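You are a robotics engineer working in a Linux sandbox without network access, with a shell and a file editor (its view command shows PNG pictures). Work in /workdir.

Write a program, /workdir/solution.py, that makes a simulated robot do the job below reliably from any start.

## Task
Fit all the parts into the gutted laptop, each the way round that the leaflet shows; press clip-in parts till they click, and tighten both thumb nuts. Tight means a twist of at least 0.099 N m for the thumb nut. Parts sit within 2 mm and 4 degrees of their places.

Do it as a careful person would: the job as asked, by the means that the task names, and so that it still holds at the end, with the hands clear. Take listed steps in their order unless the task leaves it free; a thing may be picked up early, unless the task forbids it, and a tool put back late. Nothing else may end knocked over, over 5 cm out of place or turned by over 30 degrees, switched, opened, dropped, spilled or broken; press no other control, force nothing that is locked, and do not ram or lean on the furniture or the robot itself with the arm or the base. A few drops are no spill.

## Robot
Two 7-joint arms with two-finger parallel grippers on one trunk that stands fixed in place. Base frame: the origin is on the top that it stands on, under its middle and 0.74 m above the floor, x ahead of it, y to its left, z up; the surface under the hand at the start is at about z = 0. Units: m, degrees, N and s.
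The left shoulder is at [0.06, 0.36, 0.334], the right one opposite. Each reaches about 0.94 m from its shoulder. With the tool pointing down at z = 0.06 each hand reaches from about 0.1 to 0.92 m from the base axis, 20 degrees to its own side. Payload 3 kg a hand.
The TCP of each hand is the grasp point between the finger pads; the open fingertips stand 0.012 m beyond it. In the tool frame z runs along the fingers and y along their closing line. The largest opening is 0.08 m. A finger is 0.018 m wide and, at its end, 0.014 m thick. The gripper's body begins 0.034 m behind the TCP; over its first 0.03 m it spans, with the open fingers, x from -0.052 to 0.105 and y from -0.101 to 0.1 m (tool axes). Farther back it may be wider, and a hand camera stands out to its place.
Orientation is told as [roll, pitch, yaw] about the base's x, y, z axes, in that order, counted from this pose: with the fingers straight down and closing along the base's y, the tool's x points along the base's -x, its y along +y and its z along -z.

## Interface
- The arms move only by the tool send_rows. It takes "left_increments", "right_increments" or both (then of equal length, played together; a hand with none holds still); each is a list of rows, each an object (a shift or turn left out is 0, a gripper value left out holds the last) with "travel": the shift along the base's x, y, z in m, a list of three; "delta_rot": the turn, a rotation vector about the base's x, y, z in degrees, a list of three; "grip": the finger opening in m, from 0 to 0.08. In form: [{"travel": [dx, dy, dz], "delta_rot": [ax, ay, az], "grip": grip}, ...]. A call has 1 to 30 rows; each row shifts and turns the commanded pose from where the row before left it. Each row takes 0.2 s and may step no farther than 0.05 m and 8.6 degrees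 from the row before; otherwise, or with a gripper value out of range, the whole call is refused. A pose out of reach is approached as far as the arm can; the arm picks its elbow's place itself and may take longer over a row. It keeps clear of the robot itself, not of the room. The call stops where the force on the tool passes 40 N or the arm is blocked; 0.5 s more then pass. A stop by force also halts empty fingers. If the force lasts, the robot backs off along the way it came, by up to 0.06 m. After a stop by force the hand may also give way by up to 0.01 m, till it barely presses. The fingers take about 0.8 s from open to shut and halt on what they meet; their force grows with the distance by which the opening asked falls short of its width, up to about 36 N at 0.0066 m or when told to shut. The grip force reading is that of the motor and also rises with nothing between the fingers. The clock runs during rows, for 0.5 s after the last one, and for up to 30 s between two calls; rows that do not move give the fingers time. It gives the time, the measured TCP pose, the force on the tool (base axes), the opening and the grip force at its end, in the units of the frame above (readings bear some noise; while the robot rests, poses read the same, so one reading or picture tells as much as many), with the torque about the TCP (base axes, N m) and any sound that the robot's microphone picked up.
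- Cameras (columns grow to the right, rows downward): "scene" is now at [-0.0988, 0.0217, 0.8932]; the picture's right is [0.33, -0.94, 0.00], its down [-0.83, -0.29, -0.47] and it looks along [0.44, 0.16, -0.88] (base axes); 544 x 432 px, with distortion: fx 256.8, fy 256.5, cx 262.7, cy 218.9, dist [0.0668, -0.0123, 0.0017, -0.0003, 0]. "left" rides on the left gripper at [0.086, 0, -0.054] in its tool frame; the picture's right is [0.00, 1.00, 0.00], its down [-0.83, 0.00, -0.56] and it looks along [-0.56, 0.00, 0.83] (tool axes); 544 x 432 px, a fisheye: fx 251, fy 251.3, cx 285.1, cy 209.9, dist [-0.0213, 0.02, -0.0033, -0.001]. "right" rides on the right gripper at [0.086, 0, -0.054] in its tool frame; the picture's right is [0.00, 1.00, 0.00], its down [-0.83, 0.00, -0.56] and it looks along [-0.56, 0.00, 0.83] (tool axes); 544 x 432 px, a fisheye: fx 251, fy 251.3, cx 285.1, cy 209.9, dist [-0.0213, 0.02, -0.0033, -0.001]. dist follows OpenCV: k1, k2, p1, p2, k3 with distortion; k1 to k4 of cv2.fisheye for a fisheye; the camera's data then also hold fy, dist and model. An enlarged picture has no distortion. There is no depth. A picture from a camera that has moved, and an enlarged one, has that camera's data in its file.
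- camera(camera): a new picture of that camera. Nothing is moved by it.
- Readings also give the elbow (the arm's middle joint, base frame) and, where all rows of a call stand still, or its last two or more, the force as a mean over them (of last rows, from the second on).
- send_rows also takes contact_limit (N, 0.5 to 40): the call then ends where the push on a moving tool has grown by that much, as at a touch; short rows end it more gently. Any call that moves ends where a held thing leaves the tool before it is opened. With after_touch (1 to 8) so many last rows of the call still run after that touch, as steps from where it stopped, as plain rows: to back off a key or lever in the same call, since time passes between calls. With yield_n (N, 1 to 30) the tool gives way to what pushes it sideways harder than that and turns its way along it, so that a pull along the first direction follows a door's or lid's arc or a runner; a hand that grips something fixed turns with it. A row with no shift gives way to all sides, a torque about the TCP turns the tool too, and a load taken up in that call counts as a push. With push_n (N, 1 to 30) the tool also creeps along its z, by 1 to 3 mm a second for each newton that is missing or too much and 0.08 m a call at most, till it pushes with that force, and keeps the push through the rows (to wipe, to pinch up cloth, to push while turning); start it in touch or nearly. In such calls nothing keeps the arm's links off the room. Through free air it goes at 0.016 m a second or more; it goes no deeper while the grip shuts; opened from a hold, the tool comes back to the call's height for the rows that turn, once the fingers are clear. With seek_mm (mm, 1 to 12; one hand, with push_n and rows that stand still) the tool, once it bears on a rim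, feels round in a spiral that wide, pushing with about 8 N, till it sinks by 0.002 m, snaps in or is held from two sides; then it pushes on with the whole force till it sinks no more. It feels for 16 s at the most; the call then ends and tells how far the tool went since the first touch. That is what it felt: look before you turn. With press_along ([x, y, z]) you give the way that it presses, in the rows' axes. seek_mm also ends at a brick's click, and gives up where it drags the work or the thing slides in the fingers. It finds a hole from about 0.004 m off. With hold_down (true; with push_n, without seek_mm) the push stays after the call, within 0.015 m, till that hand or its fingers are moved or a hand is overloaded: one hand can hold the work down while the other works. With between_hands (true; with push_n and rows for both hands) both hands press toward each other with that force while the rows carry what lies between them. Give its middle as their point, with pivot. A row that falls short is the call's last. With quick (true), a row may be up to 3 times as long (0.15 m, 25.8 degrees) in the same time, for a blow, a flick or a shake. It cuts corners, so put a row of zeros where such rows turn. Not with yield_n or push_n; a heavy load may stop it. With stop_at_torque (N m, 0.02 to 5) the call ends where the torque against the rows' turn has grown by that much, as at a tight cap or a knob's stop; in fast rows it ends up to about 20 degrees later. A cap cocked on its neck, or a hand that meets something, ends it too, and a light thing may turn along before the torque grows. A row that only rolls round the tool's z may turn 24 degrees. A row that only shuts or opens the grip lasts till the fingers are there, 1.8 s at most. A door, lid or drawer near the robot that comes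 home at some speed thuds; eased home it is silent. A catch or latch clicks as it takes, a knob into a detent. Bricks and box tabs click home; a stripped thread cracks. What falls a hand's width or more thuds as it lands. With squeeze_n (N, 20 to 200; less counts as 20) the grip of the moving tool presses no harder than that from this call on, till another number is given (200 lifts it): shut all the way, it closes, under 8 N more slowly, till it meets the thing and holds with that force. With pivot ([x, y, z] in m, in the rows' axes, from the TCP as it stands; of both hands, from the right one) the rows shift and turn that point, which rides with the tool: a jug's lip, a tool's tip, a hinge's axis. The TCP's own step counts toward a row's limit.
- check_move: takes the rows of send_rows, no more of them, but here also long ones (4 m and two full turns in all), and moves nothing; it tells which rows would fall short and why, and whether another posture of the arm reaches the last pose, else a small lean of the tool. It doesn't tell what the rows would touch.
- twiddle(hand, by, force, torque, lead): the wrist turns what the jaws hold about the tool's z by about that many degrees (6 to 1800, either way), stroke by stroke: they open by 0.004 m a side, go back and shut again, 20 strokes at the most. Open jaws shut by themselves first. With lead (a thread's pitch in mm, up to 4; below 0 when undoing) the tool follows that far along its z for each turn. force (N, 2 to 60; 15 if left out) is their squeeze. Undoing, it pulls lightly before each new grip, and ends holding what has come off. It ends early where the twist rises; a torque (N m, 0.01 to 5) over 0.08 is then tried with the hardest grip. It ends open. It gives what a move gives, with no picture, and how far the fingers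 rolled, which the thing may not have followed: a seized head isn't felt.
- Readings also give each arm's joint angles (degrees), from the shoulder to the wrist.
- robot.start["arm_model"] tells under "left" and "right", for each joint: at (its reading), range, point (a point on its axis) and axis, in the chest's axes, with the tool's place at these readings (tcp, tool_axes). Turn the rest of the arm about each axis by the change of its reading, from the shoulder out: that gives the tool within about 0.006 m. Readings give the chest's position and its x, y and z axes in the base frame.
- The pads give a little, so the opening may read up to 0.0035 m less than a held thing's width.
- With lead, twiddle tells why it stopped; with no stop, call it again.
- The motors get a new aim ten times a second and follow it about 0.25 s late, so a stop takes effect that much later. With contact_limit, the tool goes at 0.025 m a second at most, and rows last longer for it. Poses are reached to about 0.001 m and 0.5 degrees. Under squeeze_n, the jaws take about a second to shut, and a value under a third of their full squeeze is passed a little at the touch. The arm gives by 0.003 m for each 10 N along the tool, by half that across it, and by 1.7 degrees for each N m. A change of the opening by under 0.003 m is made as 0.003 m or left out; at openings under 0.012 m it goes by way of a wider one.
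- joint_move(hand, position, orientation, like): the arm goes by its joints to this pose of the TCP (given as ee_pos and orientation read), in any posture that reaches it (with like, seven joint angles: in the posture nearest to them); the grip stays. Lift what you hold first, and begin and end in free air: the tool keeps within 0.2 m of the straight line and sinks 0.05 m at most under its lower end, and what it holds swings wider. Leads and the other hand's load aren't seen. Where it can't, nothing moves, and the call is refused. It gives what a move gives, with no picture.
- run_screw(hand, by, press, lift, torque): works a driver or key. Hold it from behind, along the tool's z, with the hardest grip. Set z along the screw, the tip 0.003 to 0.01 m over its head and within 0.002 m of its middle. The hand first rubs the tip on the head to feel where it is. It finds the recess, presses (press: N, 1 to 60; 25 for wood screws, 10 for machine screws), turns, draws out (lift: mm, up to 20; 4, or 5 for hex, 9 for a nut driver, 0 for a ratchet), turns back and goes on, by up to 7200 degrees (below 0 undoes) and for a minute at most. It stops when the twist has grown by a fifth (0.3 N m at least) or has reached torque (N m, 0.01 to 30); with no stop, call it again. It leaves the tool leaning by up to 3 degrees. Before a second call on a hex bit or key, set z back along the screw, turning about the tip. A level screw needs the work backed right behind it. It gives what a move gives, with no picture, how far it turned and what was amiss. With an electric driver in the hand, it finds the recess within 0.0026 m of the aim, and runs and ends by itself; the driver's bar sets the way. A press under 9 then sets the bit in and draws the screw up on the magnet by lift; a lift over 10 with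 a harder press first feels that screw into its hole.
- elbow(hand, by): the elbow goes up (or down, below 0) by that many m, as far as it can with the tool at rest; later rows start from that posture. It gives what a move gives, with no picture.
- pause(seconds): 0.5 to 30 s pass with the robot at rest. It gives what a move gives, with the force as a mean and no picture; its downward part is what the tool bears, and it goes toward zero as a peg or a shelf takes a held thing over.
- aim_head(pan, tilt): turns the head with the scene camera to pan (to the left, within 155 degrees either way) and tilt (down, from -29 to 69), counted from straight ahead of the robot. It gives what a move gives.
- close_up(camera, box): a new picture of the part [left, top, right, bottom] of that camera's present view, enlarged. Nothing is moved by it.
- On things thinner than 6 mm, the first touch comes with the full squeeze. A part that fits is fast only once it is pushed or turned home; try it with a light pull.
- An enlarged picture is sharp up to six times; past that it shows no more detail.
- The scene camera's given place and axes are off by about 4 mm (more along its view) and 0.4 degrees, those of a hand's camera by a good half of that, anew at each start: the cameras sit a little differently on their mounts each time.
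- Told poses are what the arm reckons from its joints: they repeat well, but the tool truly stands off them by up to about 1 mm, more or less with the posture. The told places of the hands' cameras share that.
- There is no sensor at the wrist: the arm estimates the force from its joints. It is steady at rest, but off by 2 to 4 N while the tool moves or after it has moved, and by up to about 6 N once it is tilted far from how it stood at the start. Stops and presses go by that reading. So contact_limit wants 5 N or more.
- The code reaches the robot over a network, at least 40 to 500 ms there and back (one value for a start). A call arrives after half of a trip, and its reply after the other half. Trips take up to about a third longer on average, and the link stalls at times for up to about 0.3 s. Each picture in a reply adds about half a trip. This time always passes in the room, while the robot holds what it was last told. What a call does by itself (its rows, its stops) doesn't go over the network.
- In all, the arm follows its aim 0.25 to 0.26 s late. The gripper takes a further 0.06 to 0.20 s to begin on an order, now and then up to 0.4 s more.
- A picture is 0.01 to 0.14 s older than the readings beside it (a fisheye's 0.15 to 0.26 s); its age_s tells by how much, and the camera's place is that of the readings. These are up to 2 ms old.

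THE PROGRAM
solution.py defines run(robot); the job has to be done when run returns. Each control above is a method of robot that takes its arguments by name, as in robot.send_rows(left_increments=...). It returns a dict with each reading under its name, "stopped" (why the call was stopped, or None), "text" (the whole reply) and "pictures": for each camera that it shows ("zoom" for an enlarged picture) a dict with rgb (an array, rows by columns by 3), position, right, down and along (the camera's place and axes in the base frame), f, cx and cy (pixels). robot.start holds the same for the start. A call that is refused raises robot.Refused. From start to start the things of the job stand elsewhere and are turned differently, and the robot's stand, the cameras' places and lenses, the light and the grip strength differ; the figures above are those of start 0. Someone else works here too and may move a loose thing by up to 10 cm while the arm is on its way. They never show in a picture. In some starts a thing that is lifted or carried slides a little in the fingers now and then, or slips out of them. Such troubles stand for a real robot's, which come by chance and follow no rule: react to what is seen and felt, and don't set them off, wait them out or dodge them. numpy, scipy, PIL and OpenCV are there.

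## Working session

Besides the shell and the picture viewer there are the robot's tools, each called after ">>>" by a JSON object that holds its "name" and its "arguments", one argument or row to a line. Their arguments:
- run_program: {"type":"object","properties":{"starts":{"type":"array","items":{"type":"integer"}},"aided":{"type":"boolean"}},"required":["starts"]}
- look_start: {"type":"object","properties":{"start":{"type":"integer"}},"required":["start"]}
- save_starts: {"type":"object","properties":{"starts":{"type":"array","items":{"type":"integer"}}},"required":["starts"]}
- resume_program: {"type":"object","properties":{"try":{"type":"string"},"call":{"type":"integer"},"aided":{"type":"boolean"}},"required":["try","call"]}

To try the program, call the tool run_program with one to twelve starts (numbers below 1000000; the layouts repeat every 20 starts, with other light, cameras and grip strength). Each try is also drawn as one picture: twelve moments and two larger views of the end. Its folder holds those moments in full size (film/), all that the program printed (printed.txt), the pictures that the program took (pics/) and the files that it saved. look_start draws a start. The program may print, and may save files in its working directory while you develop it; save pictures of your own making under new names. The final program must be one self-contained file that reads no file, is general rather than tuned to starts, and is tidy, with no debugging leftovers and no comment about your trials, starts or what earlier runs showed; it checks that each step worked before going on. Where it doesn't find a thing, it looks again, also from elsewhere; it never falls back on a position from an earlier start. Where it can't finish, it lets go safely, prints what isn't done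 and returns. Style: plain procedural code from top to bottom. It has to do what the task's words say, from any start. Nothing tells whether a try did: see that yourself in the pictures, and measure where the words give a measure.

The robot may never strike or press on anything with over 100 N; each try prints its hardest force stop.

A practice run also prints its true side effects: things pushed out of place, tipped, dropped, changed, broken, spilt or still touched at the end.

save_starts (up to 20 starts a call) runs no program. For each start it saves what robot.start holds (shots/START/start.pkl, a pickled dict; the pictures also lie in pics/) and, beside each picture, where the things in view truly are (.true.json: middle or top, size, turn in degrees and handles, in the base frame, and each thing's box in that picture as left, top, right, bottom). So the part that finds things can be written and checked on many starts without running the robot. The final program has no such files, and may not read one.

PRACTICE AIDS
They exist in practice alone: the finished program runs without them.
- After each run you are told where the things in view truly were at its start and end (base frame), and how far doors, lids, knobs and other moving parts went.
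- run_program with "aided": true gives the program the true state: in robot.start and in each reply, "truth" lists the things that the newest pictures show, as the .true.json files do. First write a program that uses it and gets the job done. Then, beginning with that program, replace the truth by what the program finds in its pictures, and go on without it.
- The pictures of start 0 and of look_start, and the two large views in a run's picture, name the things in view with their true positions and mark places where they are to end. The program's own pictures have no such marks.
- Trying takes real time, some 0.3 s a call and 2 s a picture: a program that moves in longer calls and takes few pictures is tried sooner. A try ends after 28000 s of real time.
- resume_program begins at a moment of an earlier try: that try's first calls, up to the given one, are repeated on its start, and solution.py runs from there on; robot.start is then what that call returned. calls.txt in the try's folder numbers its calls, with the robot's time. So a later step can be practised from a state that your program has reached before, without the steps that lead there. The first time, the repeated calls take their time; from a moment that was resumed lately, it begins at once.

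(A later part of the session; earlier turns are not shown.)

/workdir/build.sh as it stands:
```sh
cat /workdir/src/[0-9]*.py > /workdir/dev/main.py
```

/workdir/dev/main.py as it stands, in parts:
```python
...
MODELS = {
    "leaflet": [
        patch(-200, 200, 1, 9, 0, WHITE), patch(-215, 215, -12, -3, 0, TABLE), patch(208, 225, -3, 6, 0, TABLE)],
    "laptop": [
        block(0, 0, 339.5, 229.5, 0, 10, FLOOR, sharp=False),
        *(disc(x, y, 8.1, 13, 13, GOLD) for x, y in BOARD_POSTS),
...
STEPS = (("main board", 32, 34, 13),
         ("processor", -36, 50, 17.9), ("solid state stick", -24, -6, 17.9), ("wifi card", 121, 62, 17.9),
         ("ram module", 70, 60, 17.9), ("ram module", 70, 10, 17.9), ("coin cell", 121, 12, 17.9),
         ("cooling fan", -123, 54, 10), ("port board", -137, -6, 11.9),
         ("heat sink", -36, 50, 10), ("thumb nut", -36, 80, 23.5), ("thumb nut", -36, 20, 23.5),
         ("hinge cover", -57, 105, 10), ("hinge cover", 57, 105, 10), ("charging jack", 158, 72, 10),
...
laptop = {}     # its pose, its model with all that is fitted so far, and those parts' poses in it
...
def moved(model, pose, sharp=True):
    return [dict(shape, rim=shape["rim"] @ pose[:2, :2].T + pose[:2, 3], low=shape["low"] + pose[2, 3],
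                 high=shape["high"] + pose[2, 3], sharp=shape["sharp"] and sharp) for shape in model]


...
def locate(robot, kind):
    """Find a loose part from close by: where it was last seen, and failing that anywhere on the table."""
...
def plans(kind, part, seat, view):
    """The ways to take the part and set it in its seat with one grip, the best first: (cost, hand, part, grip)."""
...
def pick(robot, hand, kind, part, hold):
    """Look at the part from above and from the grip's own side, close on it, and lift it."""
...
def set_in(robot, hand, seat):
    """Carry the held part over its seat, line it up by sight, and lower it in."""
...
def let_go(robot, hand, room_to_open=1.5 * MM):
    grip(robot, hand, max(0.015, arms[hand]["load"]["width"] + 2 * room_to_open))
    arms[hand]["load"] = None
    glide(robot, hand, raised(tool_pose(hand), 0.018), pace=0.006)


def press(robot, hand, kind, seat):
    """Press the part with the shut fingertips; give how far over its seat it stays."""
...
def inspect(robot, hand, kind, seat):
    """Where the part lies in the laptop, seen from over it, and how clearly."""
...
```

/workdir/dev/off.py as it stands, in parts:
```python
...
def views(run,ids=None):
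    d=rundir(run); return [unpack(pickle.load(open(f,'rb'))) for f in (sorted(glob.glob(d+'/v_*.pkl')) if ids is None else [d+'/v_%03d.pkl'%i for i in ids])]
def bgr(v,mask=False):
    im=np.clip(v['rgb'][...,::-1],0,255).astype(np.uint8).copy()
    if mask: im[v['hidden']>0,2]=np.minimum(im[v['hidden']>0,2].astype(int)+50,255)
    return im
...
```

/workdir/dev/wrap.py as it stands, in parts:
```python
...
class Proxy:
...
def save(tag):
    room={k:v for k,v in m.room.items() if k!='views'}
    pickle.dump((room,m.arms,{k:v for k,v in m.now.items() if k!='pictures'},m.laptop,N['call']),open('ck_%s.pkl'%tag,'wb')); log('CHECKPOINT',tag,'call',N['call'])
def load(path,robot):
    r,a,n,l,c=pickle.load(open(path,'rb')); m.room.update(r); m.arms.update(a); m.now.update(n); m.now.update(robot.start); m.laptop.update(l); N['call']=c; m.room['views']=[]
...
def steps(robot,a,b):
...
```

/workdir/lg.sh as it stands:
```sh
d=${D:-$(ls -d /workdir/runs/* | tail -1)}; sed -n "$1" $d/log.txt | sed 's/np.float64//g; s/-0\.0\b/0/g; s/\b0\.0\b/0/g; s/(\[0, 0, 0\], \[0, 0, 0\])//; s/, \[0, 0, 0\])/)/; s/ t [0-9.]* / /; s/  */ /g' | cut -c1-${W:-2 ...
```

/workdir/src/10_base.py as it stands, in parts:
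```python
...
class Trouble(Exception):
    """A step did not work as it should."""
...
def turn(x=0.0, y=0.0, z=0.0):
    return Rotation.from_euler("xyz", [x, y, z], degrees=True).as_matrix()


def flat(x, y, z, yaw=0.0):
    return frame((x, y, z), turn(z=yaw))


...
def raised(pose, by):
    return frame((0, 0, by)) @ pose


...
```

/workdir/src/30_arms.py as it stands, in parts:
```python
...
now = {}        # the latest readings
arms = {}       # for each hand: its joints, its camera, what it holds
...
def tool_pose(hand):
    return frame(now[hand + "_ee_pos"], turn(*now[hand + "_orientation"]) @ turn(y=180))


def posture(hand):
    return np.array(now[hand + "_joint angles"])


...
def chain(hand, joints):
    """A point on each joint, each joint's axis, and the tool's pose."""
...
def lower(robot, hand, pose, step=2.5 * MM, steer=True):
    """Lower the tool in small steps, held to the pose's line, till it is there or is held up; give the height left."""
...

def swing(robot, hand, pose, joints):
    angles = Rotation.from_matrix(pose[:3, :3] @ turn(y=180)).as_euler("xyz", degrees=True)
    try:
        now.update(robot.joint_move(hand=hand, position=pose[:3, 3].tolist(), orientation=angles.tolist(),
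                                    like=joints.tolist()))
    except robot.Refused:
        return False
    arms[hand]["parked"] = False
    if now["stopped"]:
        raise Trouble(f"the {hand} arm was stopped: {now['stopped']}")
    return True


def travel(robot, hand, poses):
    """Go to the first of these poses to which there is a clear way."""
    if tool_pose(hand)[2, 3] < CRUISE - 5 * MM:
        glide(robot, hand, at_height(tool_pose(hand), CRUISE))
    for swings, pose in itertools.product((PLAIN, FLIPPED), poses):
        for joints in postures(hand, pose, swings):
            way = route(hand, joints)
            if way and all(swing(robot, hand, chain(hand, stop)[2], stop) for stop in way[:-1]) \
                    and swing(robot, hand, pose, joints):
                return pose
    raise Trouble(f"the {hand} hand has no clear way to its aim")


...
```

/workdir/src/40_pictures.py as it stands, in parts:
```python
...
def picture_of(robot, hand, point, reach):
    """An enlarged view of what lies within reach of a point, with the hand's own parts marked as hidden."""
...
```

```bash
cd /workdir; python - <<'E'
p='src/30_arms.py'; s=open(p).read()
a=s.index('def swing(robot'); b=s.index('def travel(')
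s=s[:a]+'''def swing(robot, hand, joints, pose=None, splits=3):
    """Go to a posture by the joints, in shorter steps where the robot refuses the whole; tell whether it went."""
    pose = chain(hand, joints)[2] if pose is None else pose
    angles = Rotation.from_matrix(pose[:3, :3] @ turn(y=180)).as_euler("xyz", degrees=True)
    try:
        now.update(robot.joint_move(hand=hand, position=pose[:3, 3].tolist(), orientation=angles.tolist(),
                                    like=joints.tolist()))
    except robot.Refused:
        return splits > 0 and swing(robot, hand, (posture(hand) + joints) / 2, None, splits - 1) \\
            and swing(robot, hand, joints, pose, splits - 1)
    arms[hand]["parked"] = False
    if now["stopped"]:
        raise Trouble(f"the {hand} arm was stopped: {now['stopped']}")
    return True


'''+s[b:]
s=s.replace('''            if way and all(swing(robot, hand, chain(hand, stop)[2], stop) for stop in way[:-1]) \\
                    and swing(robot, hand, pose, joints):''','''            if way and all(swing(robot, hand, stop) for stop in way[:-1]) and swing(robot, hand, joints, pose):''')
open(p,'w').write(s)
E
sh build.sh
cat > solution.py <<'E'
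import sys; sys.path.insert(0,'/workdir/dev')
from wrap import *
def run(robot):
    robot=Proxy(robot); load('/workdir/runs/029_start0/ck_picked8.pkl',robot)
    kind,x,y,z=m.STEPS[8]; seat=m.flat(x*m.MM,y*m.MM,z*m.MM); hand='left'
    m.set_in(robot,hand,seat); m.let_go(robot,hand); m.press(robot,hand,kind,seat)
    pose,share=m.inspect(robot,hand,kind,seat)
    m.laptop['model']+=m.moved(m.MODELS[kind],pose); m.laptop['fitted'].append((kind,pose)); save('done8')
    steps(robot,9,10)
E
```

```text
(no output)
```

>>> {"name": "resume_program", "arguments": {
  "try": "029_start0",
  "call": 664
}}

```text
start 0: the program ran to its end; ended at 1182 s after 100 calls; force stops 0; side effects: none; picture: runs/032_start0/film.png
truly, at the start (base frame, m): gutted laptop middle [0.338, 0.308, 0.009], turned -85.0 degrees; main board middle [0.189, 0.72, 0.018], turned 116.0 degrees; heat sink middle [0.376, 0.605, 0.009], turned -77.0 degrees; cooling fan middle [0.371, 0.789, 0.005], turned -166.0 degrees; port board middle [0.431, -0.2, 0.005], turned 54.0 degrees; laptop speaker middle [0.427, -0.115, 0.005], turned -104.0 degrees; laptop speaker middle [0.459, -0.012, 0.005], turned -17.0 degrees; processor middle [0.27, -0.03, 0.015], turned -93.0 degrees; ram module middle [0.267, 0.044, 0.016], turned -93.0 degrees; ram module middle [0.329, 0.041, 0.016], turned -93.0 degrees; solid state stick middle [0.327, -0.057, 0.016], turned -93.0 degrees; wifi card middle [0.267, -0.09, 0.016], turned -93.0 degrees; coin cell middle [0.319, -0.129, 0.016], turned -93.0 degrees; thumb nut middle [0.195, -0.165, 0.005], turned 28.0 degrees; charging jack middle [0.451, 0.104, 0.006], turned 8.0 degrees; hinge cover middle [0.127, 0.151, 0.005], turned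 -150.0 degrees
truly, at the end (base frame, m): gutted laptop middle [0.339, 0.308, 0.009], turned -85.0 degrees; main board middle [0.375, 0.279, 0.022], turned -85.0 degrees; heat sink middle [0.388, 0.399, 0.019], turned -84.0 degrees; cooling fan middle [0.382, 0.435, 0.015], turned -85.0 degrees; port board middle [0.321, 0.445, 0.017], turned -85.0 degrees; laptop speaker middle [0.427, -0.115, 0.005], turned -104.0 degrees; laptop speaker middle [0.459, -0.012, 0.005], turned -17.0 degrees; processor middle [0.386, 0.348, 0.019], turned -86.0 degrees; ram module middle [0.355, 0.239, 0.02], turned -85.0 degrees; ram module middle [0.404, 0.243, 0.02], turned -85.0 degrees; solid state stick middle [0.331, 0.331, 0.02], turned -85.0 degrees; wifi card middle [0.411, 0.192, 0.02], turned -86.0 degrees; coin cell middle [0.361, 0.188, 0.02], turned -101.0 degrees; thumb nut middle [0.195, -0.165, 0.005], turned 28.0 degrees; thumb nut middle [0.185, -0.056, 0.005], turned -23.0 degrees; hinge cover middle [0.127, 0.151, 0.005], turned -150.0 degrees
```

```bash
cd /workdir; W=260 sh lg.sh '1,200p' | cut -c1-215
```

```text
 664 1 joint_move REFUSED it found no way there; nothing moved {'hand': 'left', 'position': [0.3209901926165185, 0.43304939994475106, 0.07], 'orientation': [0.12766398658173403, -0.7061144821605096, 94.7556728373016
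 665 2 join l 4.0 (447.8 372.9 77.4) [-1.3, -14.1, -1.9] F [-1.6, 0.1, -0.5] gap 0.0168 gf 36.7 
 666 2 joint_move REFUSED it found no way there; nothing moved {'hand': 'left', 'position': [0.3209901926165185, 0.43304939994475106, 0.07], 'orientation': [0.12766398658173403, -0.7061144821605096, 94.7556728373016
 667 2 join l 6.0 (388.6 440.6 69.2) [-4.3, -10.1, 47.5] F [1.9, 1.7, -0.2] gap 0.0168 gf 36.4 
 668 3 join l 3.0 (321.4 433.1 70.3) [0, -0.9, 94.7] F [1.2, 0.7, -1.2] gap 0.0168 gf 36.0 
 669 4 picture 0 left [0.321 0.438 0.057] 0.05053981343517147
 669 4 fit check_load v 0 (320.87 443.91 55.28 | -0.18 0.88 -85.32) d (0.00 -0.02 0.04 | 0.02 0.12 0.02) ±(0.12 0.24 0.10 | 0.41 0.17 0.35) share 0.39
 669 4 fit check_load v 0 (319.73 443.82 55.29 | 0.24 0.94 -85.82) d (-0.00 -1.16 0.03 | 0.44 0.17 -0.47) ±(0.17 0.09 0.13 | 0.65 0.19 0.23) share 0.57
 669 4 fit check_load v 0 (319.72 443.93 55.21 | 0.24 1.04 -85.83) d (-0.12 -1.16 -0.04 | 0.45 0.28 -0.49) ±(0.39 0.09 0.28 | 0.65 0.27 0.23) share 0.59
 670 5 picture 1 left [0.323 0.415 0.013] 0.12
 670 5 fit check_laptop v 1 (338.37 308.21 -0.25 | -0.28 0.35 -85.37) d (-0.12 0.71 -0.35 | 0.06 0.03 0.02) ±(0.10 0.13 0.27 | 0.08 0.10 0.07) share 0.76
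 671 6 send l ([1.9, 0.6, -12.7], [-0.6, 0.5, 0.5]) (322.8 433.7 57.1) [0.5, -0.4, 95.2] F [1.2, 0.7, 0.1] gap 0.0168 gf 35.6 
 672 6 send l ([0.4, 0, -4.0]) (322.9 433.7 53.2) [0.5, -0.4, 95.2] F [1.2, 1.0, 0.9] gap 0.0168 gf 36.0 
 673 7 send l ([0.3, 0, -3.6]) (324.0 433.4 50.1) [0.5, -0.4, 95.2] F [1.2, 1.2, 0.1] gap 0.0168 gf 36.2 
 674 7 send l ([-0.6, 0.2, -0.5]) (322.7 433.4 49.0) [0.5, -0.4, 95.2] F [1.7, 0.9, 0.1] gap 0.0168 gf 35.7 
 675 8 picture 2 left [0.321 0.438 0.036] 0.05053981343517147
 675 8 fit check_load v 2 (321.00 444.21 34.17 | -0.27 0.39 -85.31) d (-0.23 0.20 0.27 | -0.01 -0.05 0.01) ±(0.11 0.08 0.09 | 0.38 0.15 0.18) share 0.75
 675 8 fit check_load v 2 (321.02 444.09 34.33 | -0.24 0.35 -85.28) d (-0.11 0.21 0.43 | 0.02 -0.08 0.04) ±(0.17 0.09 0.13 | 0.61 0.19 0.23) share 0.76
 675 8 fit check_load v 2 (321.01 444.23 34.30 | -0.13 0.55 -85.30) d (-0.26 0.21 0.41 | 0.13 0.12 0.02) ±(0.41 0.09 0.29 | 0.62 0.29 0.24) share 0.76
 676 8 picture 3 left [0.324 0.415 0.013] 0.12
 676 8 fit check_laptop v 3 (338.41 308.10 -0.44 | -0.22 0.39 -85.38) d (0.12 0.03 -0.19 | 0.06 0.04 -0.01) ±(0.09 0.13 0.25 | 0.06 0.09 0.06) share 0.72
 677 9 send l ([0.3, 0, -4.0]) (323.7 433.7 45.4) [0.5, -0.4, 95.2] F [1.5, 0.7, 0.4] gap 0.0168 gf 36.1 
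 678 10 send l ([-0.5, -0.3, -4.0]) (323.8 433.3 41.3) [0.5, -0.4, 95.2] F [1.0, 1.6, -0.4] gap 0.0168 gf 35.5 
 679 10 send l ([-0.6, 0, -3.1]) (322.3 433.7 38.2) [0.5, -0.4, 95.2] F [1.8, 2.2, -0.6] gap 0.0168 gf 35.7 
 680 11 picture 4 left [0.321 0.438 0.025] 0.05053981343517147
 680 11 fit check_load v 4 (320.68 444.32 23.18 | -0.24 0.47 -85.26) d (-0.04 0.26 0.08 | 0.02 0.03 0.06) ±(0.11 0.08 0.09 | 0.39 0.15 0.18) share 0.78
 680 11 fit check_load v 4 (320.71 444.28 23.27 | -0.14 0.52 -85.25) d (0.01 0.29 0.17 | 0.12 0.09 0.07) ±(0.17 0.09 0.13 | 0.64 0.18 0.23) share 0.80
 680 11 fit check_load v 4 (320.68 443.98 23.50 | -0.28 0.42 -85.10) d (0.30 0.24 0.41 | -0.02 -0.01 0.21) ±(0.41 0.09 0.29 | 0.63 0.29 0.23) share 0.76
 681 11 picture 5 left [0.324 0.415 0.012] 0.12
 681 12 fit check_laptop v 5 (338.60 307.93 -0.54 | -0.19 0.41 -85.40) d (0.18 0.18 -0.10 | 0.03 0.02 -0.02) ±(0.10 0.14 0.23 | 0.05 0.08 0.06) share 0.73
 682 12 send l ([0.8, -0.3, -1.5]) (322.9 432.7 36.6) [0.5, -0.4, 95.2] F [1.0, 2.2, -0.6] gap 0.0168 gf 36.0 
 683 13 send l ([0.3, 0.5, -1.5]) (323.6 433.8 34.9) [0.5, -0.4, 95.2] F [0.7, 0.9, 0] gap 0.0168 gf 35.9 
 684 13 send l ([-0.3, -0.4, -1.5]) (323.8 432.7 33.8) [0.5, -0.4, 95.2] F [0.6, 2.0, -0.3] gap 0.0168 gf 36.1 
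 685 14 send l ([-0.4, 0.5, -1.5]) (323.9 432.8 32.3) [0.5, -0.4, 95.2] F [0.6, 1.7, 1.7] gap 0.0168 gf 36.6 
 686 14 send l ([-0.5, 0.4, -0.9]) (322.9 433.8 31.3) [0.5, -0.4, 95.2] F [0.9, 0.8, -1.0] gap 0.0168 gf 35.9 
 687 15 send l ([0, 0, -1.5]) (322.7 433.9 29.0) [0.5, -0.4, 95.2] F [1.3, 1.5, -1.0] gap 0.0168 gf 35.6 
 688 15 send l ([0, 0, -1.5]) (322.9 433.9 27.4) [0.5, -0.4, 95.2] F [2.2, 1.9, -0.4] gap 0.0168 gf 36.0 
 688 15 <set_in 15.0s 3.3159454306611047e-06
 689 16 send l (322.9 433.9 27.3) [0.5, -0.4, 95.2] F [2.0, 1.8, -0.3] gap 0.0208 gf 0 
 690 16 send l ([0, 0, 18.0]) (322.8 433.7 45.7) [0.5, -0.4, 95.2] F [0.6, 0.9, -1.4] gap 0.0208 gf 0 
 691 17 send l ([-0.1, -0.4, 3.1]) (322.9 432.8 48.4) [0.5, -0.4, 95.2] F [0.7, 1.3, -1.8] gap 0.0208 gf 0 
 692 17 send l (322.6 433.2 48.4) [0.5, -0.1, 95.2] F [2.1, 1.0, -1.3] gap 0 gf 28.1 
 693 17 send l ([0, 0, -6.0]) (322.3 433.1 42.6) [0.5, -0.1, 95.2] F [2.4, 2.0, 0.2] gap 0 gf 27.9 
 694 18 send l ([0.3, 0.2, -3.8]) (322.5 433.8 38.5) [0.5, -0.1, 95.2] F [2.0, 1.8, 0.6] gap 0 gf 27.8 
 695 18 send l ([0, 0, -2.5]) (322.6 433.5 36.4) [0.5, -0.1, 95.2] F [2.0, 2.1, 0] gap 0 gf 28.4 
 696 18 send l ([0, 0, -2.5]) (322.6 433.2 33.9) [0.5, -0.1, 95.2] F [1.6, 2.4, -0.2] gap 0 gf 28.2 
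 697 19 send l ([0, 0, -2.5]) (322.7 433.4 32.7) [0.5, -0.1, 95.2] F [1.7, 2.0, 1.8] gap 0 gf 27.7 
 698 20 send l ([0, 0, -1.9]) (322.7 433.4 32.6) [0.4, -0.1, 95.2] F [1.0, 0.9, 9.0] gap 0 gf 27.5 
 699 21 send l ([-0.1, -0.1, -1.6]) (322.7 433.4 32.6) [0.4, -0.2, 95.2] F [0.7, 0.2, 15.9] gap 0 gf 28.3 
 700 21 send l ([-0.1, -0.1, -1.6]) (322.7 433.4 32.6) [0.3, -0.2, 95.2] F [0.4, 0.2, 19.4] gap 0 gf 27.8 
 701 22 send l ([-0.1, -0.1, -1.6]) (322.6 433.4 32.5) [0.3, -0.3, 95.2] F [0.1, -0.2, 26.4] gap 0 gf 28.1 
 702 23 send l ([-0.1, -0.1, -1.6]) (322.7 433.3 32.5) [0.2, -0.4, 95.2] F [0.2, 2.4, 32.8] gap 0 gf 27.3 
 703 24 send l ([0, 0, 12.7]) (322.9 432.8 35.9) [0.5, -0.1, 95.2] F [1.3, 1.8, -2.4] gap 0 gf 28.0 
 704 25 send l ([-0.2, 0.5, 26.9], [0.3, 0, 0]) (322.2 433.9 62.8) [0.5, -0.3, 95.2] F [0, -0.4, -1.4] gap 0 gf 28.1 
 704 25 <press 8.4s -0.0002862047835328965
 705 25 send l ([0, 0, 7.2]) (322.0 433.6 69.8) [0.5, -0.3, 95.1] F [0.2, 0.4, -1.6] gap 0 gf 28.6 
 706 26 join l 1.0 (346.7 497.0 99.8) [-0.2, 0, 65.1] F [2.2, 2.9, -0.8] gap 0 gf 27.7 
 707 26 send l (346.7 497.0 99.7) [-0.2, 0, 65.1] F [2.2, 2.9, -0.6] gap 0.0604 gf 0 
 708 27 picture 6 left [0.318 0.436 0.012] 0.12
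 708 27 fit check_laptop v 6 (337.40 307.83 -0.22 | -0.25 0.45 -85.50) d (0.01 -1.21 0.32 | -0.06 0.04 -0.10) ±(0.07 0.17 0.27 | 0.10 0.12 0.07) share 0.78
 709 28 picture 7 left [0.321 0.438 0.015] 0.05053981343517147
 709 28 fit inspect v 7 (320.51 444.29 12.23 | -0.10 0.25 -85.10) d (-0.46 -0.17 -0.57 | 0.14 -0.21 0.39) ±(0.06 0.06 0.25 | 0.54 0.47 0.14) share 0.75
 709 28 <inspect 3.7s ('(-0.46 -0.17 -0.57 | 0.14 -0.21 0.39)', (0.7536819555397555))
 709 28 CHECKPOINT done8 call 709
 710 29 join l 1.0 (415.9 574.9 200.0) [-0.1, 0, 31.2] F [0.9, 0, -1.5] gap 0.0604 gf 0.1 
 711 29 picture 8 left [ 0.38 0.554 -0.002] 0.16
 711 30 fit settle v 8 (378.79 554.71 -0.23 | 1.30 0.04 -77.27) d (-0.02 0.33 -0.77 | 1.14 -0.08 0.05) ±(0.26 0.34 1.13 | 1.08 0.75 0.17) share 0.72
 711 30 fit settle v 8 (378.51 554.69 0.18 | 0.03 0.03 -77.39) d (-0.06 -0.22 0.08 | 0.03 0.03 -0.12) ±(0.16 0.16 0.32 | 0.15 0.14 0.14) share 0.73
 711 30 <locate 1.4s ('heat sink', '(378.51 554.69 0.18 | 0.03 0.03 -77.39)')
 711 30 <plans 0.1s [((2.7), 'left', -77, '(-46.00 23.00 24.70 | 180.00 0.00 -90.00)'), ((3.2), 'left', -77, '(-46.00 23.00 24.70 | 180.00 0.00 90.00)')]
 712 30 join l 2.0 (449.6 617.8 79.6) [0, 0.1, 12.5] F [1.8, 0.9, -0.5] gap 0.0604 gf 0.1 
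 713 31 send l (449.6 617.8 79.8) [0, 0, 12.6] F [1.9, 0.7, -0.5] gap 0.0424 gf 0 
 714 31 picture 9 left [0.384 0.576 0.014] 0.15897962801014295
 714 31 fit settle v 9 (378.24 554.68 0.24 | 0.19 0.38 -77.34) d (-0.05 -0.26 0.05 | 0.17 0.35 0.04) ±(0.14 0.12 0.28 | 0.50 0.47 0.17) share 0.76
 714 31 fit settle v 9 (378.24 554.59 0.19 | 0.01 0.02 -77.52) d (0.04 -0.03 0.09 | 0.01 0.02 -0.17) ±(0.11 0.08 0.21 | 0.14 0.14 0.11) share 0.77
 715 32 join l 3.0 (390.6 604.7 70.8) [0.1, -0.2, 12.6] F [0.8, 2.5, -0.4] gap 0.0424 gf 0.1 
 716 32 send l ([0.1, -0.2, -19.9], [-0.1, 0.2, -0.1]) (390.6 603.8 50.1) [0, 0, 12.5] F [1.6, 0.7, -0.6] gap 0.0424 gf 0.1 
 717 33 send l ([0, 0.5, -9.2]) (391.2 605.0 41.5) [0, 0, 12.6] F [0.8, 1.0, -0.4] gap 0.0424 gf 0.1 
 718 33 send l ([-0.4, -0.4, -0.6]) (391.2 604.9 40.4) [0, 0, 12.6] F [1.9, 1.3, -0.6] gap 0.0424 gf 0 
 719 34 picture 10 left [0.384 0.576 0.014] 0.15897962801014295
 719 34 fit pick v 10 (378.50 554.44 0.55 | 0.03 0.05 -77.50) d (0.20 0.22 0.36 | 0.02 0.03 0.02) ±(0.09 0.13 0.16 | 0.13 0.12 0.11) share 0.70
 720 34 send l (391.2 604.9 40.4) [0, 0, 12.6] F [1.8, 1.2, -0.6] gap 0.0224 gf 0 
 721 35 send l ([-0.2, -0.5, -4.0]) (390.8 604.6 36.7) [0, 0, 12.6] F [1.3, 1.9, 0.2] gap 0.0224 gf 0 
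 722 35 send l ([0.1, -0.2, -4.0]) (390.7 604.6 32.2) [0, 0, 12.6] F [1.9, 1.5, 0] gap 0.0224 gf 0 
 723 36 send l ([0.2, -0.2, -4.0]) (390.6 604.7 28.4) [0, 0, 12.6] F [1.1, 1.9, 0.5] gap 0.0224 gf 0.1 
 724 36 send l ([0.3, -0.3, -3.1]) (390.6 603.9 25.4) [0, 0, 12.5] F [1.9, 0.7, -1.3] gap 0.0224 gf 0.1 
 725 36 send l (390.6 603.9 25.4) [0, 0, 12.6] F [2.0, 0.7, -1.0] gap 0.0112 gf 0.1 
 726 37 send l (390.7 603.8 25.3) [0, 0, 12.5] F [2.2, 0.4, -1.2] gap 0.0096 gf 20.0 
 727 38 send l (390.7 603.8 25.3) [0, -0.1, 12.5] F [2.0, 0.8, -1.2] gap 0.0096 gf 36.2 
 728 38 send l ([0, 0, 12.0]) (390.7 603.6 36.9) [0, 0, 12.5] F [0.9, 0, -3.0] gap 0.0096 gf 36.6 
 729 39 send l ([0, 0, 33.1]) (390.8 603.7 70.4) [0, 0, 12.5] F [0.3, 1.0, -2.8] gap 0.0096 gf 36.1 
 730 39 picture 11 left [0.384 0.576 0.059] 0.15897962801014295
 730 39 fit check_load v 11 (377.89 554.36 45.50 | 0.09 0.14 -78.14) d (-0.17 -0.64 -0.19 | 0.16 0.09 -0.65) ±(0.12 0.20 0.18 | 0.24 0.18 0.20) share 0.65
 730 39 fit check_load v 11 (377.64 554.24 45.57 | -0.03 0.03 -78.48) d (-0.11 -0.92 -0.12 | 0.04 -0.01 -0.98) ±(0.16 0.23 0.21 | 0.33 0.20 0.24) share 0.66
 730 39 fit check_load v 11 (377.54 554.42 45.74 | 0.10 0.12 -78.16) d (-0.30 -0.97 0.05 | 0.17 0.08 -0.66) ±(0.21 0.29 0.25 | 0.44 0.22 0.30) share 0.66
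 730 39 <pick 9.5s (-0.19 0.30 0.05 | -0.14 -0.09 0.65)
 730 39 CHECKPOINT picked9 call 730
 731 40 join l 1.0 (403.5 394.2 69.9) [0.1, 0.3, 5.2] F [1.3, 2.4, -1.7] gap 0.0096 gf 36.3 
 732 41 picture 12 left [0.393 0.368 0.059] 0.15897962801014295
 732 41 fit check_load v 12 (384.26 346.83 45.07 | -0.21 0.18 -85.50) d (-0.07 -0.69 -0.17 | 0.16 0.03 -0.70) ±(0.12 0.21 0.19 | 0.25 0.18 0.20) share 0.57
 732 41 fit check_load v 12 (383.90 346.70 45.23 | -0.33 -0.05 -85.97) d (0.02 -1.06 -0.01 | 0.04 -0.19 -1.17) ±(0.16 0.25 0.23 | 0.35 0.21 0.25) share 0.61
 732 41 fit check_load v 12 (383.68 346.90 45.42 | -0.44 0.10 -85.75) d (-0.19 -1.26 0.18 | -0.07 -0.04 -0.95) ±(0.23 0.36 0.31 | 0.51 0.22 0.32) share 0.61
 733 42 picture 13 left [0.365 0.359 0.01 ] 0.12
 733 42 fit check_laptop v 13 (338.06 307.87 0.12 | -0.21 0.26 -85.44) d (0.00 0.67 0.34 | 0.04 -0.20 0.06) ±(0.16 0.12 0.19 | 0.12 0.08 0.07) share 0.68
 734 42 send l ([0.8, 0.8, -4.9], [0.1, 0, 0.1]) (404.4 395.5 64.9) [0.2, 0.3, 5.1] F [0.3, 1.0, -1.3] gap 0.0096 gf 35.9 
 735 43 send l ([0, -0.4, -4.0]) (404.5 395.5 61.2) [0.2, 0.3, 5.1] F [1.1, 1.5, -2.2] gap 0.0096 gf 36.4 
 736 44 send l ([-0.2, -0.4, -4.0]) (404.5 394.7 57.4) [0.2, 0.3, 5.1] F [3.0, 2.0, -1.8] gap 0.0092 gf 35.7 
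 737 44 send l ([-0.2, 0.3, -0.5]) (404.5 394.7 56.9) [0.2, 0.3, 5.1] F [3.1, 2.0, -1.6] gap 0.0092 gf 36.2 
 738 45 picture 14 left [0.394 0.368 0.046] 0.15897962801014295
 738 45 fit check_load v 14 (385.26 347.26 31.99 | -0.26 0.24 -85.43) d (0.08 -0.61 -0.17 | 0.11 -0.00 -0.54) ±(0.14 0.22 0.20 | 0.25 0.20 0.23) share 0.46
 738 45 fit check_load v 14 (384.67 347.01 32.28 | -0.35 -0.33 -86.18) d (0.28 -1.23 0.12 | 0.03 -0.57 -1.29) ±(0.18 0.27 0.24 | 0.36 0.24 0.29) share 0.55
 738 45 fit check_load v 14 (384.35 347.34 32.46 | -0.58 0.06 -85.78) d (-0.08 -1.52 0.29 | -0.21 -0.18 -0.88) ±(0.22 0.32 0.27 | 0.46 0.23 0.34) share 0.58
 739 46 picture 15 left [0.365 0.359 0.01 ] 0.12
 739 46 fit check_laptop v 15 (337.97 307.89 0.26 | -0.18 0.21 -85.44) d (-0.02 -0.09 0.14 | 0.03 -0.05 0.00) ±(0.13 0.10 0.15 | 0.11 0.06 0.06) share 0.68
 740 46 send l ([-0.3, 0.6, -4.0], [0.4, 0, 0.6]) (403.6 395.1 52.3) [0.6, 0.3, 5.6] F [2.9, 0.2, -1.3] gap 0.0092 gf 36.1 
 741 47 send l ([0.4, 0.3, -4.0]) (404.3 395.6 48.6) [0.6, 0.3, 5.6] F [1.2, 0.1, -1.9] gap 0.0092 gf 35.9 
 742 48 send l ([-0.1, -0.1, -2.3]) (404.3 395.7 46.2) [0.6, 0.2, 5.6] F [1.0, 0.4, -1.2] gap 0.0092 gf 36.6 
 743 48 picture 16 left [0.393 0.369 0.035] 0.15897962801014295
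 743 48 fit check_load v 16 (384.87 348.20 21.07 | -0.20 0.20 -85.65) d (-0.18 -0.03 -0.15 | 0.06 0.13 0.04) ±(0.13 0.19 0.18 | 0.25 0.18 0.20) share 0.63
 743 48 fit check_load v 16 (384.93 348.29 20.98 | -0.23 0.36 -85.45) d (-0.27 0.04 -0.24 | 0.02 0.28 0.24) ±(0.17 0.25 0.23 | 0.34 0.19 0.25) share 0.63
 743 48 fit check_load v 16 (384.82 348.48 21.21 | 0.03 0.45 -85.03) d (-0.47 -0.05 -0.02 | 0.28 0.38 0.65) ±(0.21 0.29 0.26 | 0.43 0.20 0.32) share 0.66
 744 49 picture 17 left [0.365 0.359 0.01 ] 0.12
 744 49 fit check_laptop v 17 (337.88 307.98 0.11 | -0.19 0.18 -85.43) d (-0.10 -0.08 -0.14 | -0.01 -0.03 0.01) ±(0.13 0.09 0.13 | 0.09 0.05 0.06) share 0.71
 745 50 send l ([-0.1, -0.2, -1.5]) (404.2 395.5 44.7) [0.6, 0.2, 5.6] F [0.9, 1.2, -1.2] gap 0.0092 gf 36.2 
 746 50 send l ([0, 0, -1.5]) (404.4 395.8 43.0) [0.6, 0.3, 5.6] F [0.8, 1.1, -0.8] gap 0.0092 gf 36.3 
 747 51 send l ([-0.2, -0.3, -1.5]) (404.1 395.7 41.9) [0.6, 0.3, 5.6] F [0.9, 1.1, -1.6] gap 0.0092 gf 35.0 
 748 51 send l ([0, -0.2, -1.5]) (404.1 395.5 39.8) [0.7, 0.3, 5.6] F [1.1, 1.3, -0.5] gap 0.0092 gf 35.0 
 749 52 send l ([0, 0, -0.6]) (404.3 395.1 39.8) [0.7, 0.3, 5.4] F [0.8, 4.6, -0.3] gap 0.0092 gf 34.9 
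 750 53 send l ([-0.1, 0.2, -0.6], [0, 0, 0.3]) (404.4 395.5 38.9) [0.7, 0.3, 5.8] F [1.1, 3.2, -0.3] gap 0.0092 gf 35.4 
 751 54 send l ([0, 0, -1.5]) (404.3 395.5 37.4) [0.7, 0.3, 5.9] F [1.4, 1.3, -1.0] gap 0.0092 gf 35.3 
 752 55 send l ([0, 0, -1.5]) (403.6 395.9 35.6) [0.6, 0.2, 6.2] F [1.2, 2.9, -0.4] gap 0.0092 gf 35.2 
 753 56 send l ([0, 0, -0.5]) (403.6 395.8 35.6) [0.6, 0.2, 6.1] F [1.3, 3.4, -0.2] gap 0.0092 gf 35.6 
 754 57 send l ([0, 0, -0.5]) (403.6 395.7 35.5) [0.6, 0.2, 6.0] F [0.5, 5.1, 1.9] gap 0.0092 gf 35.1 
 755 57 send l ([0, 0, -0.5]) (403.6 395.6 35.5) [0.7, 0.1, 6.0] F [0.5, 5.1, 1.9] gap 0.0092 gf 35.6 
 756 58 send l ([0, 0, -0.5]) (403.6 395.6 35.4) [0.6, 0.1, 6.0] F [-0.5, 2.2, 4.9] gap 0.0088 gf 35.5 
 756 58 <set_in 18.9s 0.0002242024905780085
 756 58 CHECKPOINT in9 call 756
 757 60 send l (403.3 395.6 35.4) [0.6, 0, 5.9] F [0.9, 1.2, -1.0] gap 0.0152 gf 0.1 
 758 60 send l ([0, 0, 18.0]) (404.0 395.0 51.4) [0.6, 0, 5.9] F [0.8, 1.1, -1.3] gap 0.0152 gf 0.1 
 759 60 send l ([0, 0, 18.6]) (403.9 395.7 69.6) [0.7, 0.3, 6.0] F [1.3, 1.3, -2.8] gap 0.0152 gf 0.1 
 760 61 join l 2.0 (443.9 353.8 100.5) [0.2, 0.4, 6.0] F [2.5, 1.8, -1.6] gap 0.0152 gf 0 
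 761 61 send l (443.1 353.5 100.2) [0.2, -0.1, 6.0] F [2.9, 2.4, -1.4] gap 0.06 gf 0 
 762 61 picture 18 left [0.377 0.347 0.01 ] 0.12
 762 62 fit check_laptop v 18 (338.12 308.24 -0.02 | -0.17 0.24 -85.41) d (-0.24 0.26 -0.13 | 0.02 0.06 0.02) ±(0.10 0.07 0.17 | 0.12 0.09 0.05) share 0.74
 763 62 picture 19 left [0.394 0.369 0.024] 0.15897962801014295
 763 62 fit inspect v 19 (384.22 348.47 10.39 | 0.21 1.76 -84.68) d (-0.45 -0.85 0.40 | 0.38 1.51 0.73) ±(0.13 0.18 0.37 | 0.59 0.46 0.17) share 0.63
 763 62 <inspect 2.3s ('(-0.45 -0.85 0.40 | 0.38 1.51 0.73)', (0.6255195134969611))
 763 62 CHECKPOINT done9 call 763
```

```bash
cd /workdir; cat mont.py; python - <<'E'
import sys; sys.path.insert(0,'dev')
from off import *
V=views('032_start0',[7,16,18,19])
ims=[bgr(v) for v in V]
print([i.shape for i in ims])
cv2.imwrite('pics/a.png',np.vstack([np.hstack(ims[:2]),np.hstack(ims[2:])]))
E
```

```text
import sys,cv2,numpy as np
def mont(files,out,cols=3,size=None,label=True,rot=False):
    ims=[cv2.imread(f) if isinstance(f,str) else f for f in files]
    if rot: ims=[i[::-1,::-1].copy() for i in ims]
    if size: ims=[cv2.resize(i,None,fx=size/max(i.shape[:2]),fy=size/max(i.shape[:2]),interpolation=cv2.INTER_CUBIC if size>max(i.shape[:2]) else cv2.INTER_AREA) for i in ims]
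    H=max(i.shape[0] for i in ims);W=max(i.shape[1] for i in ims)
    rows=(len(ims)+cols-1)//cols
    o=np.zeros((rows*H,cols*W,3),np.uint8)
    for k,i in enumerate(ims):
        y,x=k//cols*H,k%cols*W
        o[y:y+i.shape[0],x:x+i.shape[1]]=i
        if label and isinstance(files[k],str): cv2.putText(o,files[k].split('/')[-1][:-4],(x+3,y+14),0,0.45,(0,255,255),1)
    cv2.imwrite(out,o)
if __name__=='__main__':
    a=sys.argv[1:]
    rot='-r' in a; a=[x for x in a if x!='-r']
    mont(a[3:],a[0],int(a[1]),int(a[2]) or None,rot=rot)
[(544, 544, 3), (544, 544, 3), (544, 544, 3), (544, 544, 3)]
```

View /workdir/pics/a.png

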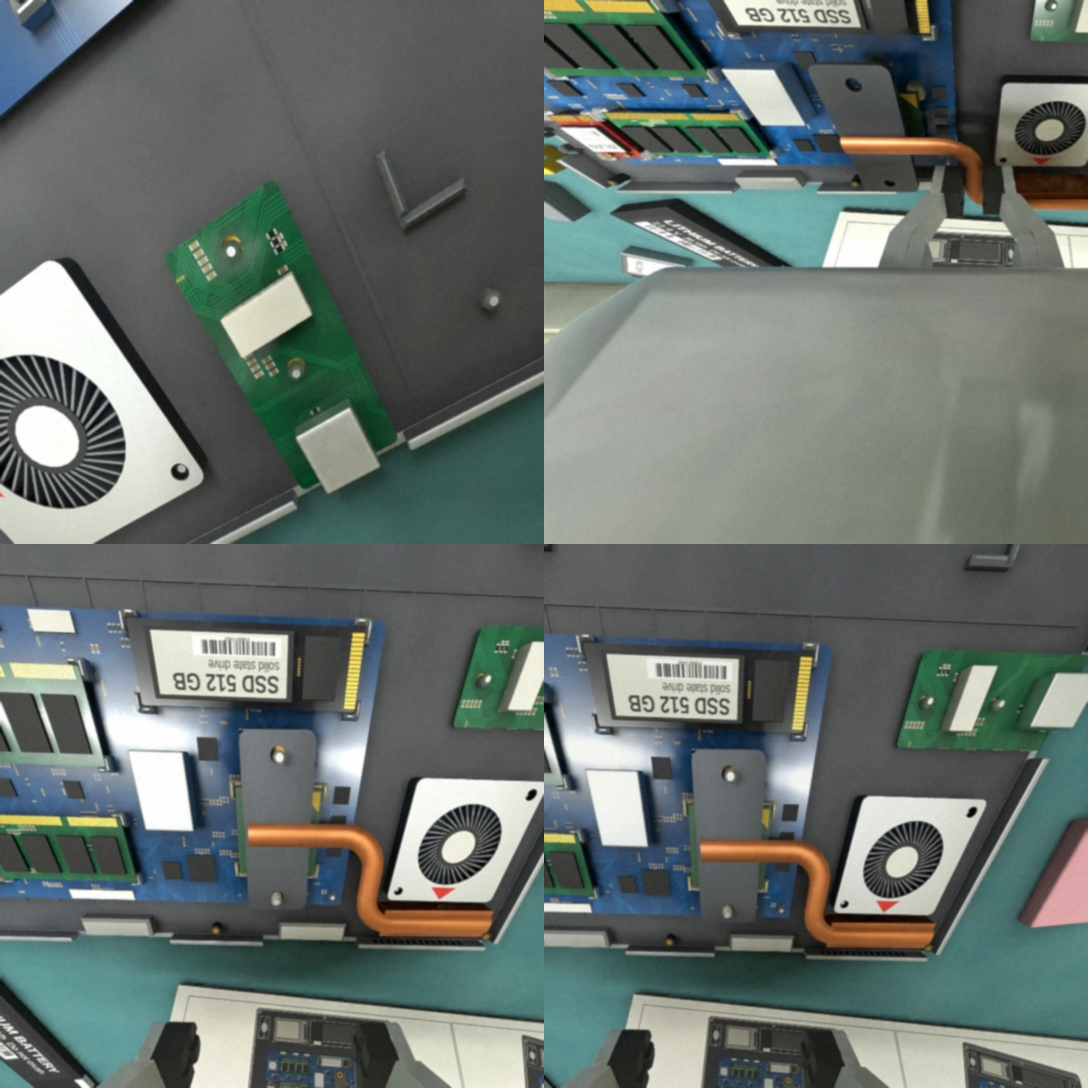

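```bash
cd /workdir; cat > solution.py <<'E'
import sys; sys.path.insert(0,'/workdir/dev')
from wrap import *
def run(robot):
    robot=Proxy(robot); load('/workdir/runs/032_start0/ck_done9.pkl',robot)
    kind,x,y,z=m.STEPS[10]; seat=m.flat(x*m.MM,y*m.MM,z*m.MM)
    part,view=m.locate(robot,kind)
    _,hand,part,hold=m.plans(kind,part,m.laptop['pose']@seat,view)[0]
    m.pick(robot,hand,kind,part,hold); save('picked10')
    m.set_in(robot,hand,m.raised(seat,0.003))
    m.lower(robot,hand,m.raised(m.tool_pose(hand),-0.004),0.001,steer=False); save('on10')
    m.picture_of(robot,hand,m.tool_pose(hand)[:3,3]-(0,0,0.012),0.03)
E
```

```text
(no output)
```

>>> {"name": "resume_program", "arguments": {
  "try": "032_start0",
  "call": 763
}}

```text
refused: call: 1 to 762 in that try
```

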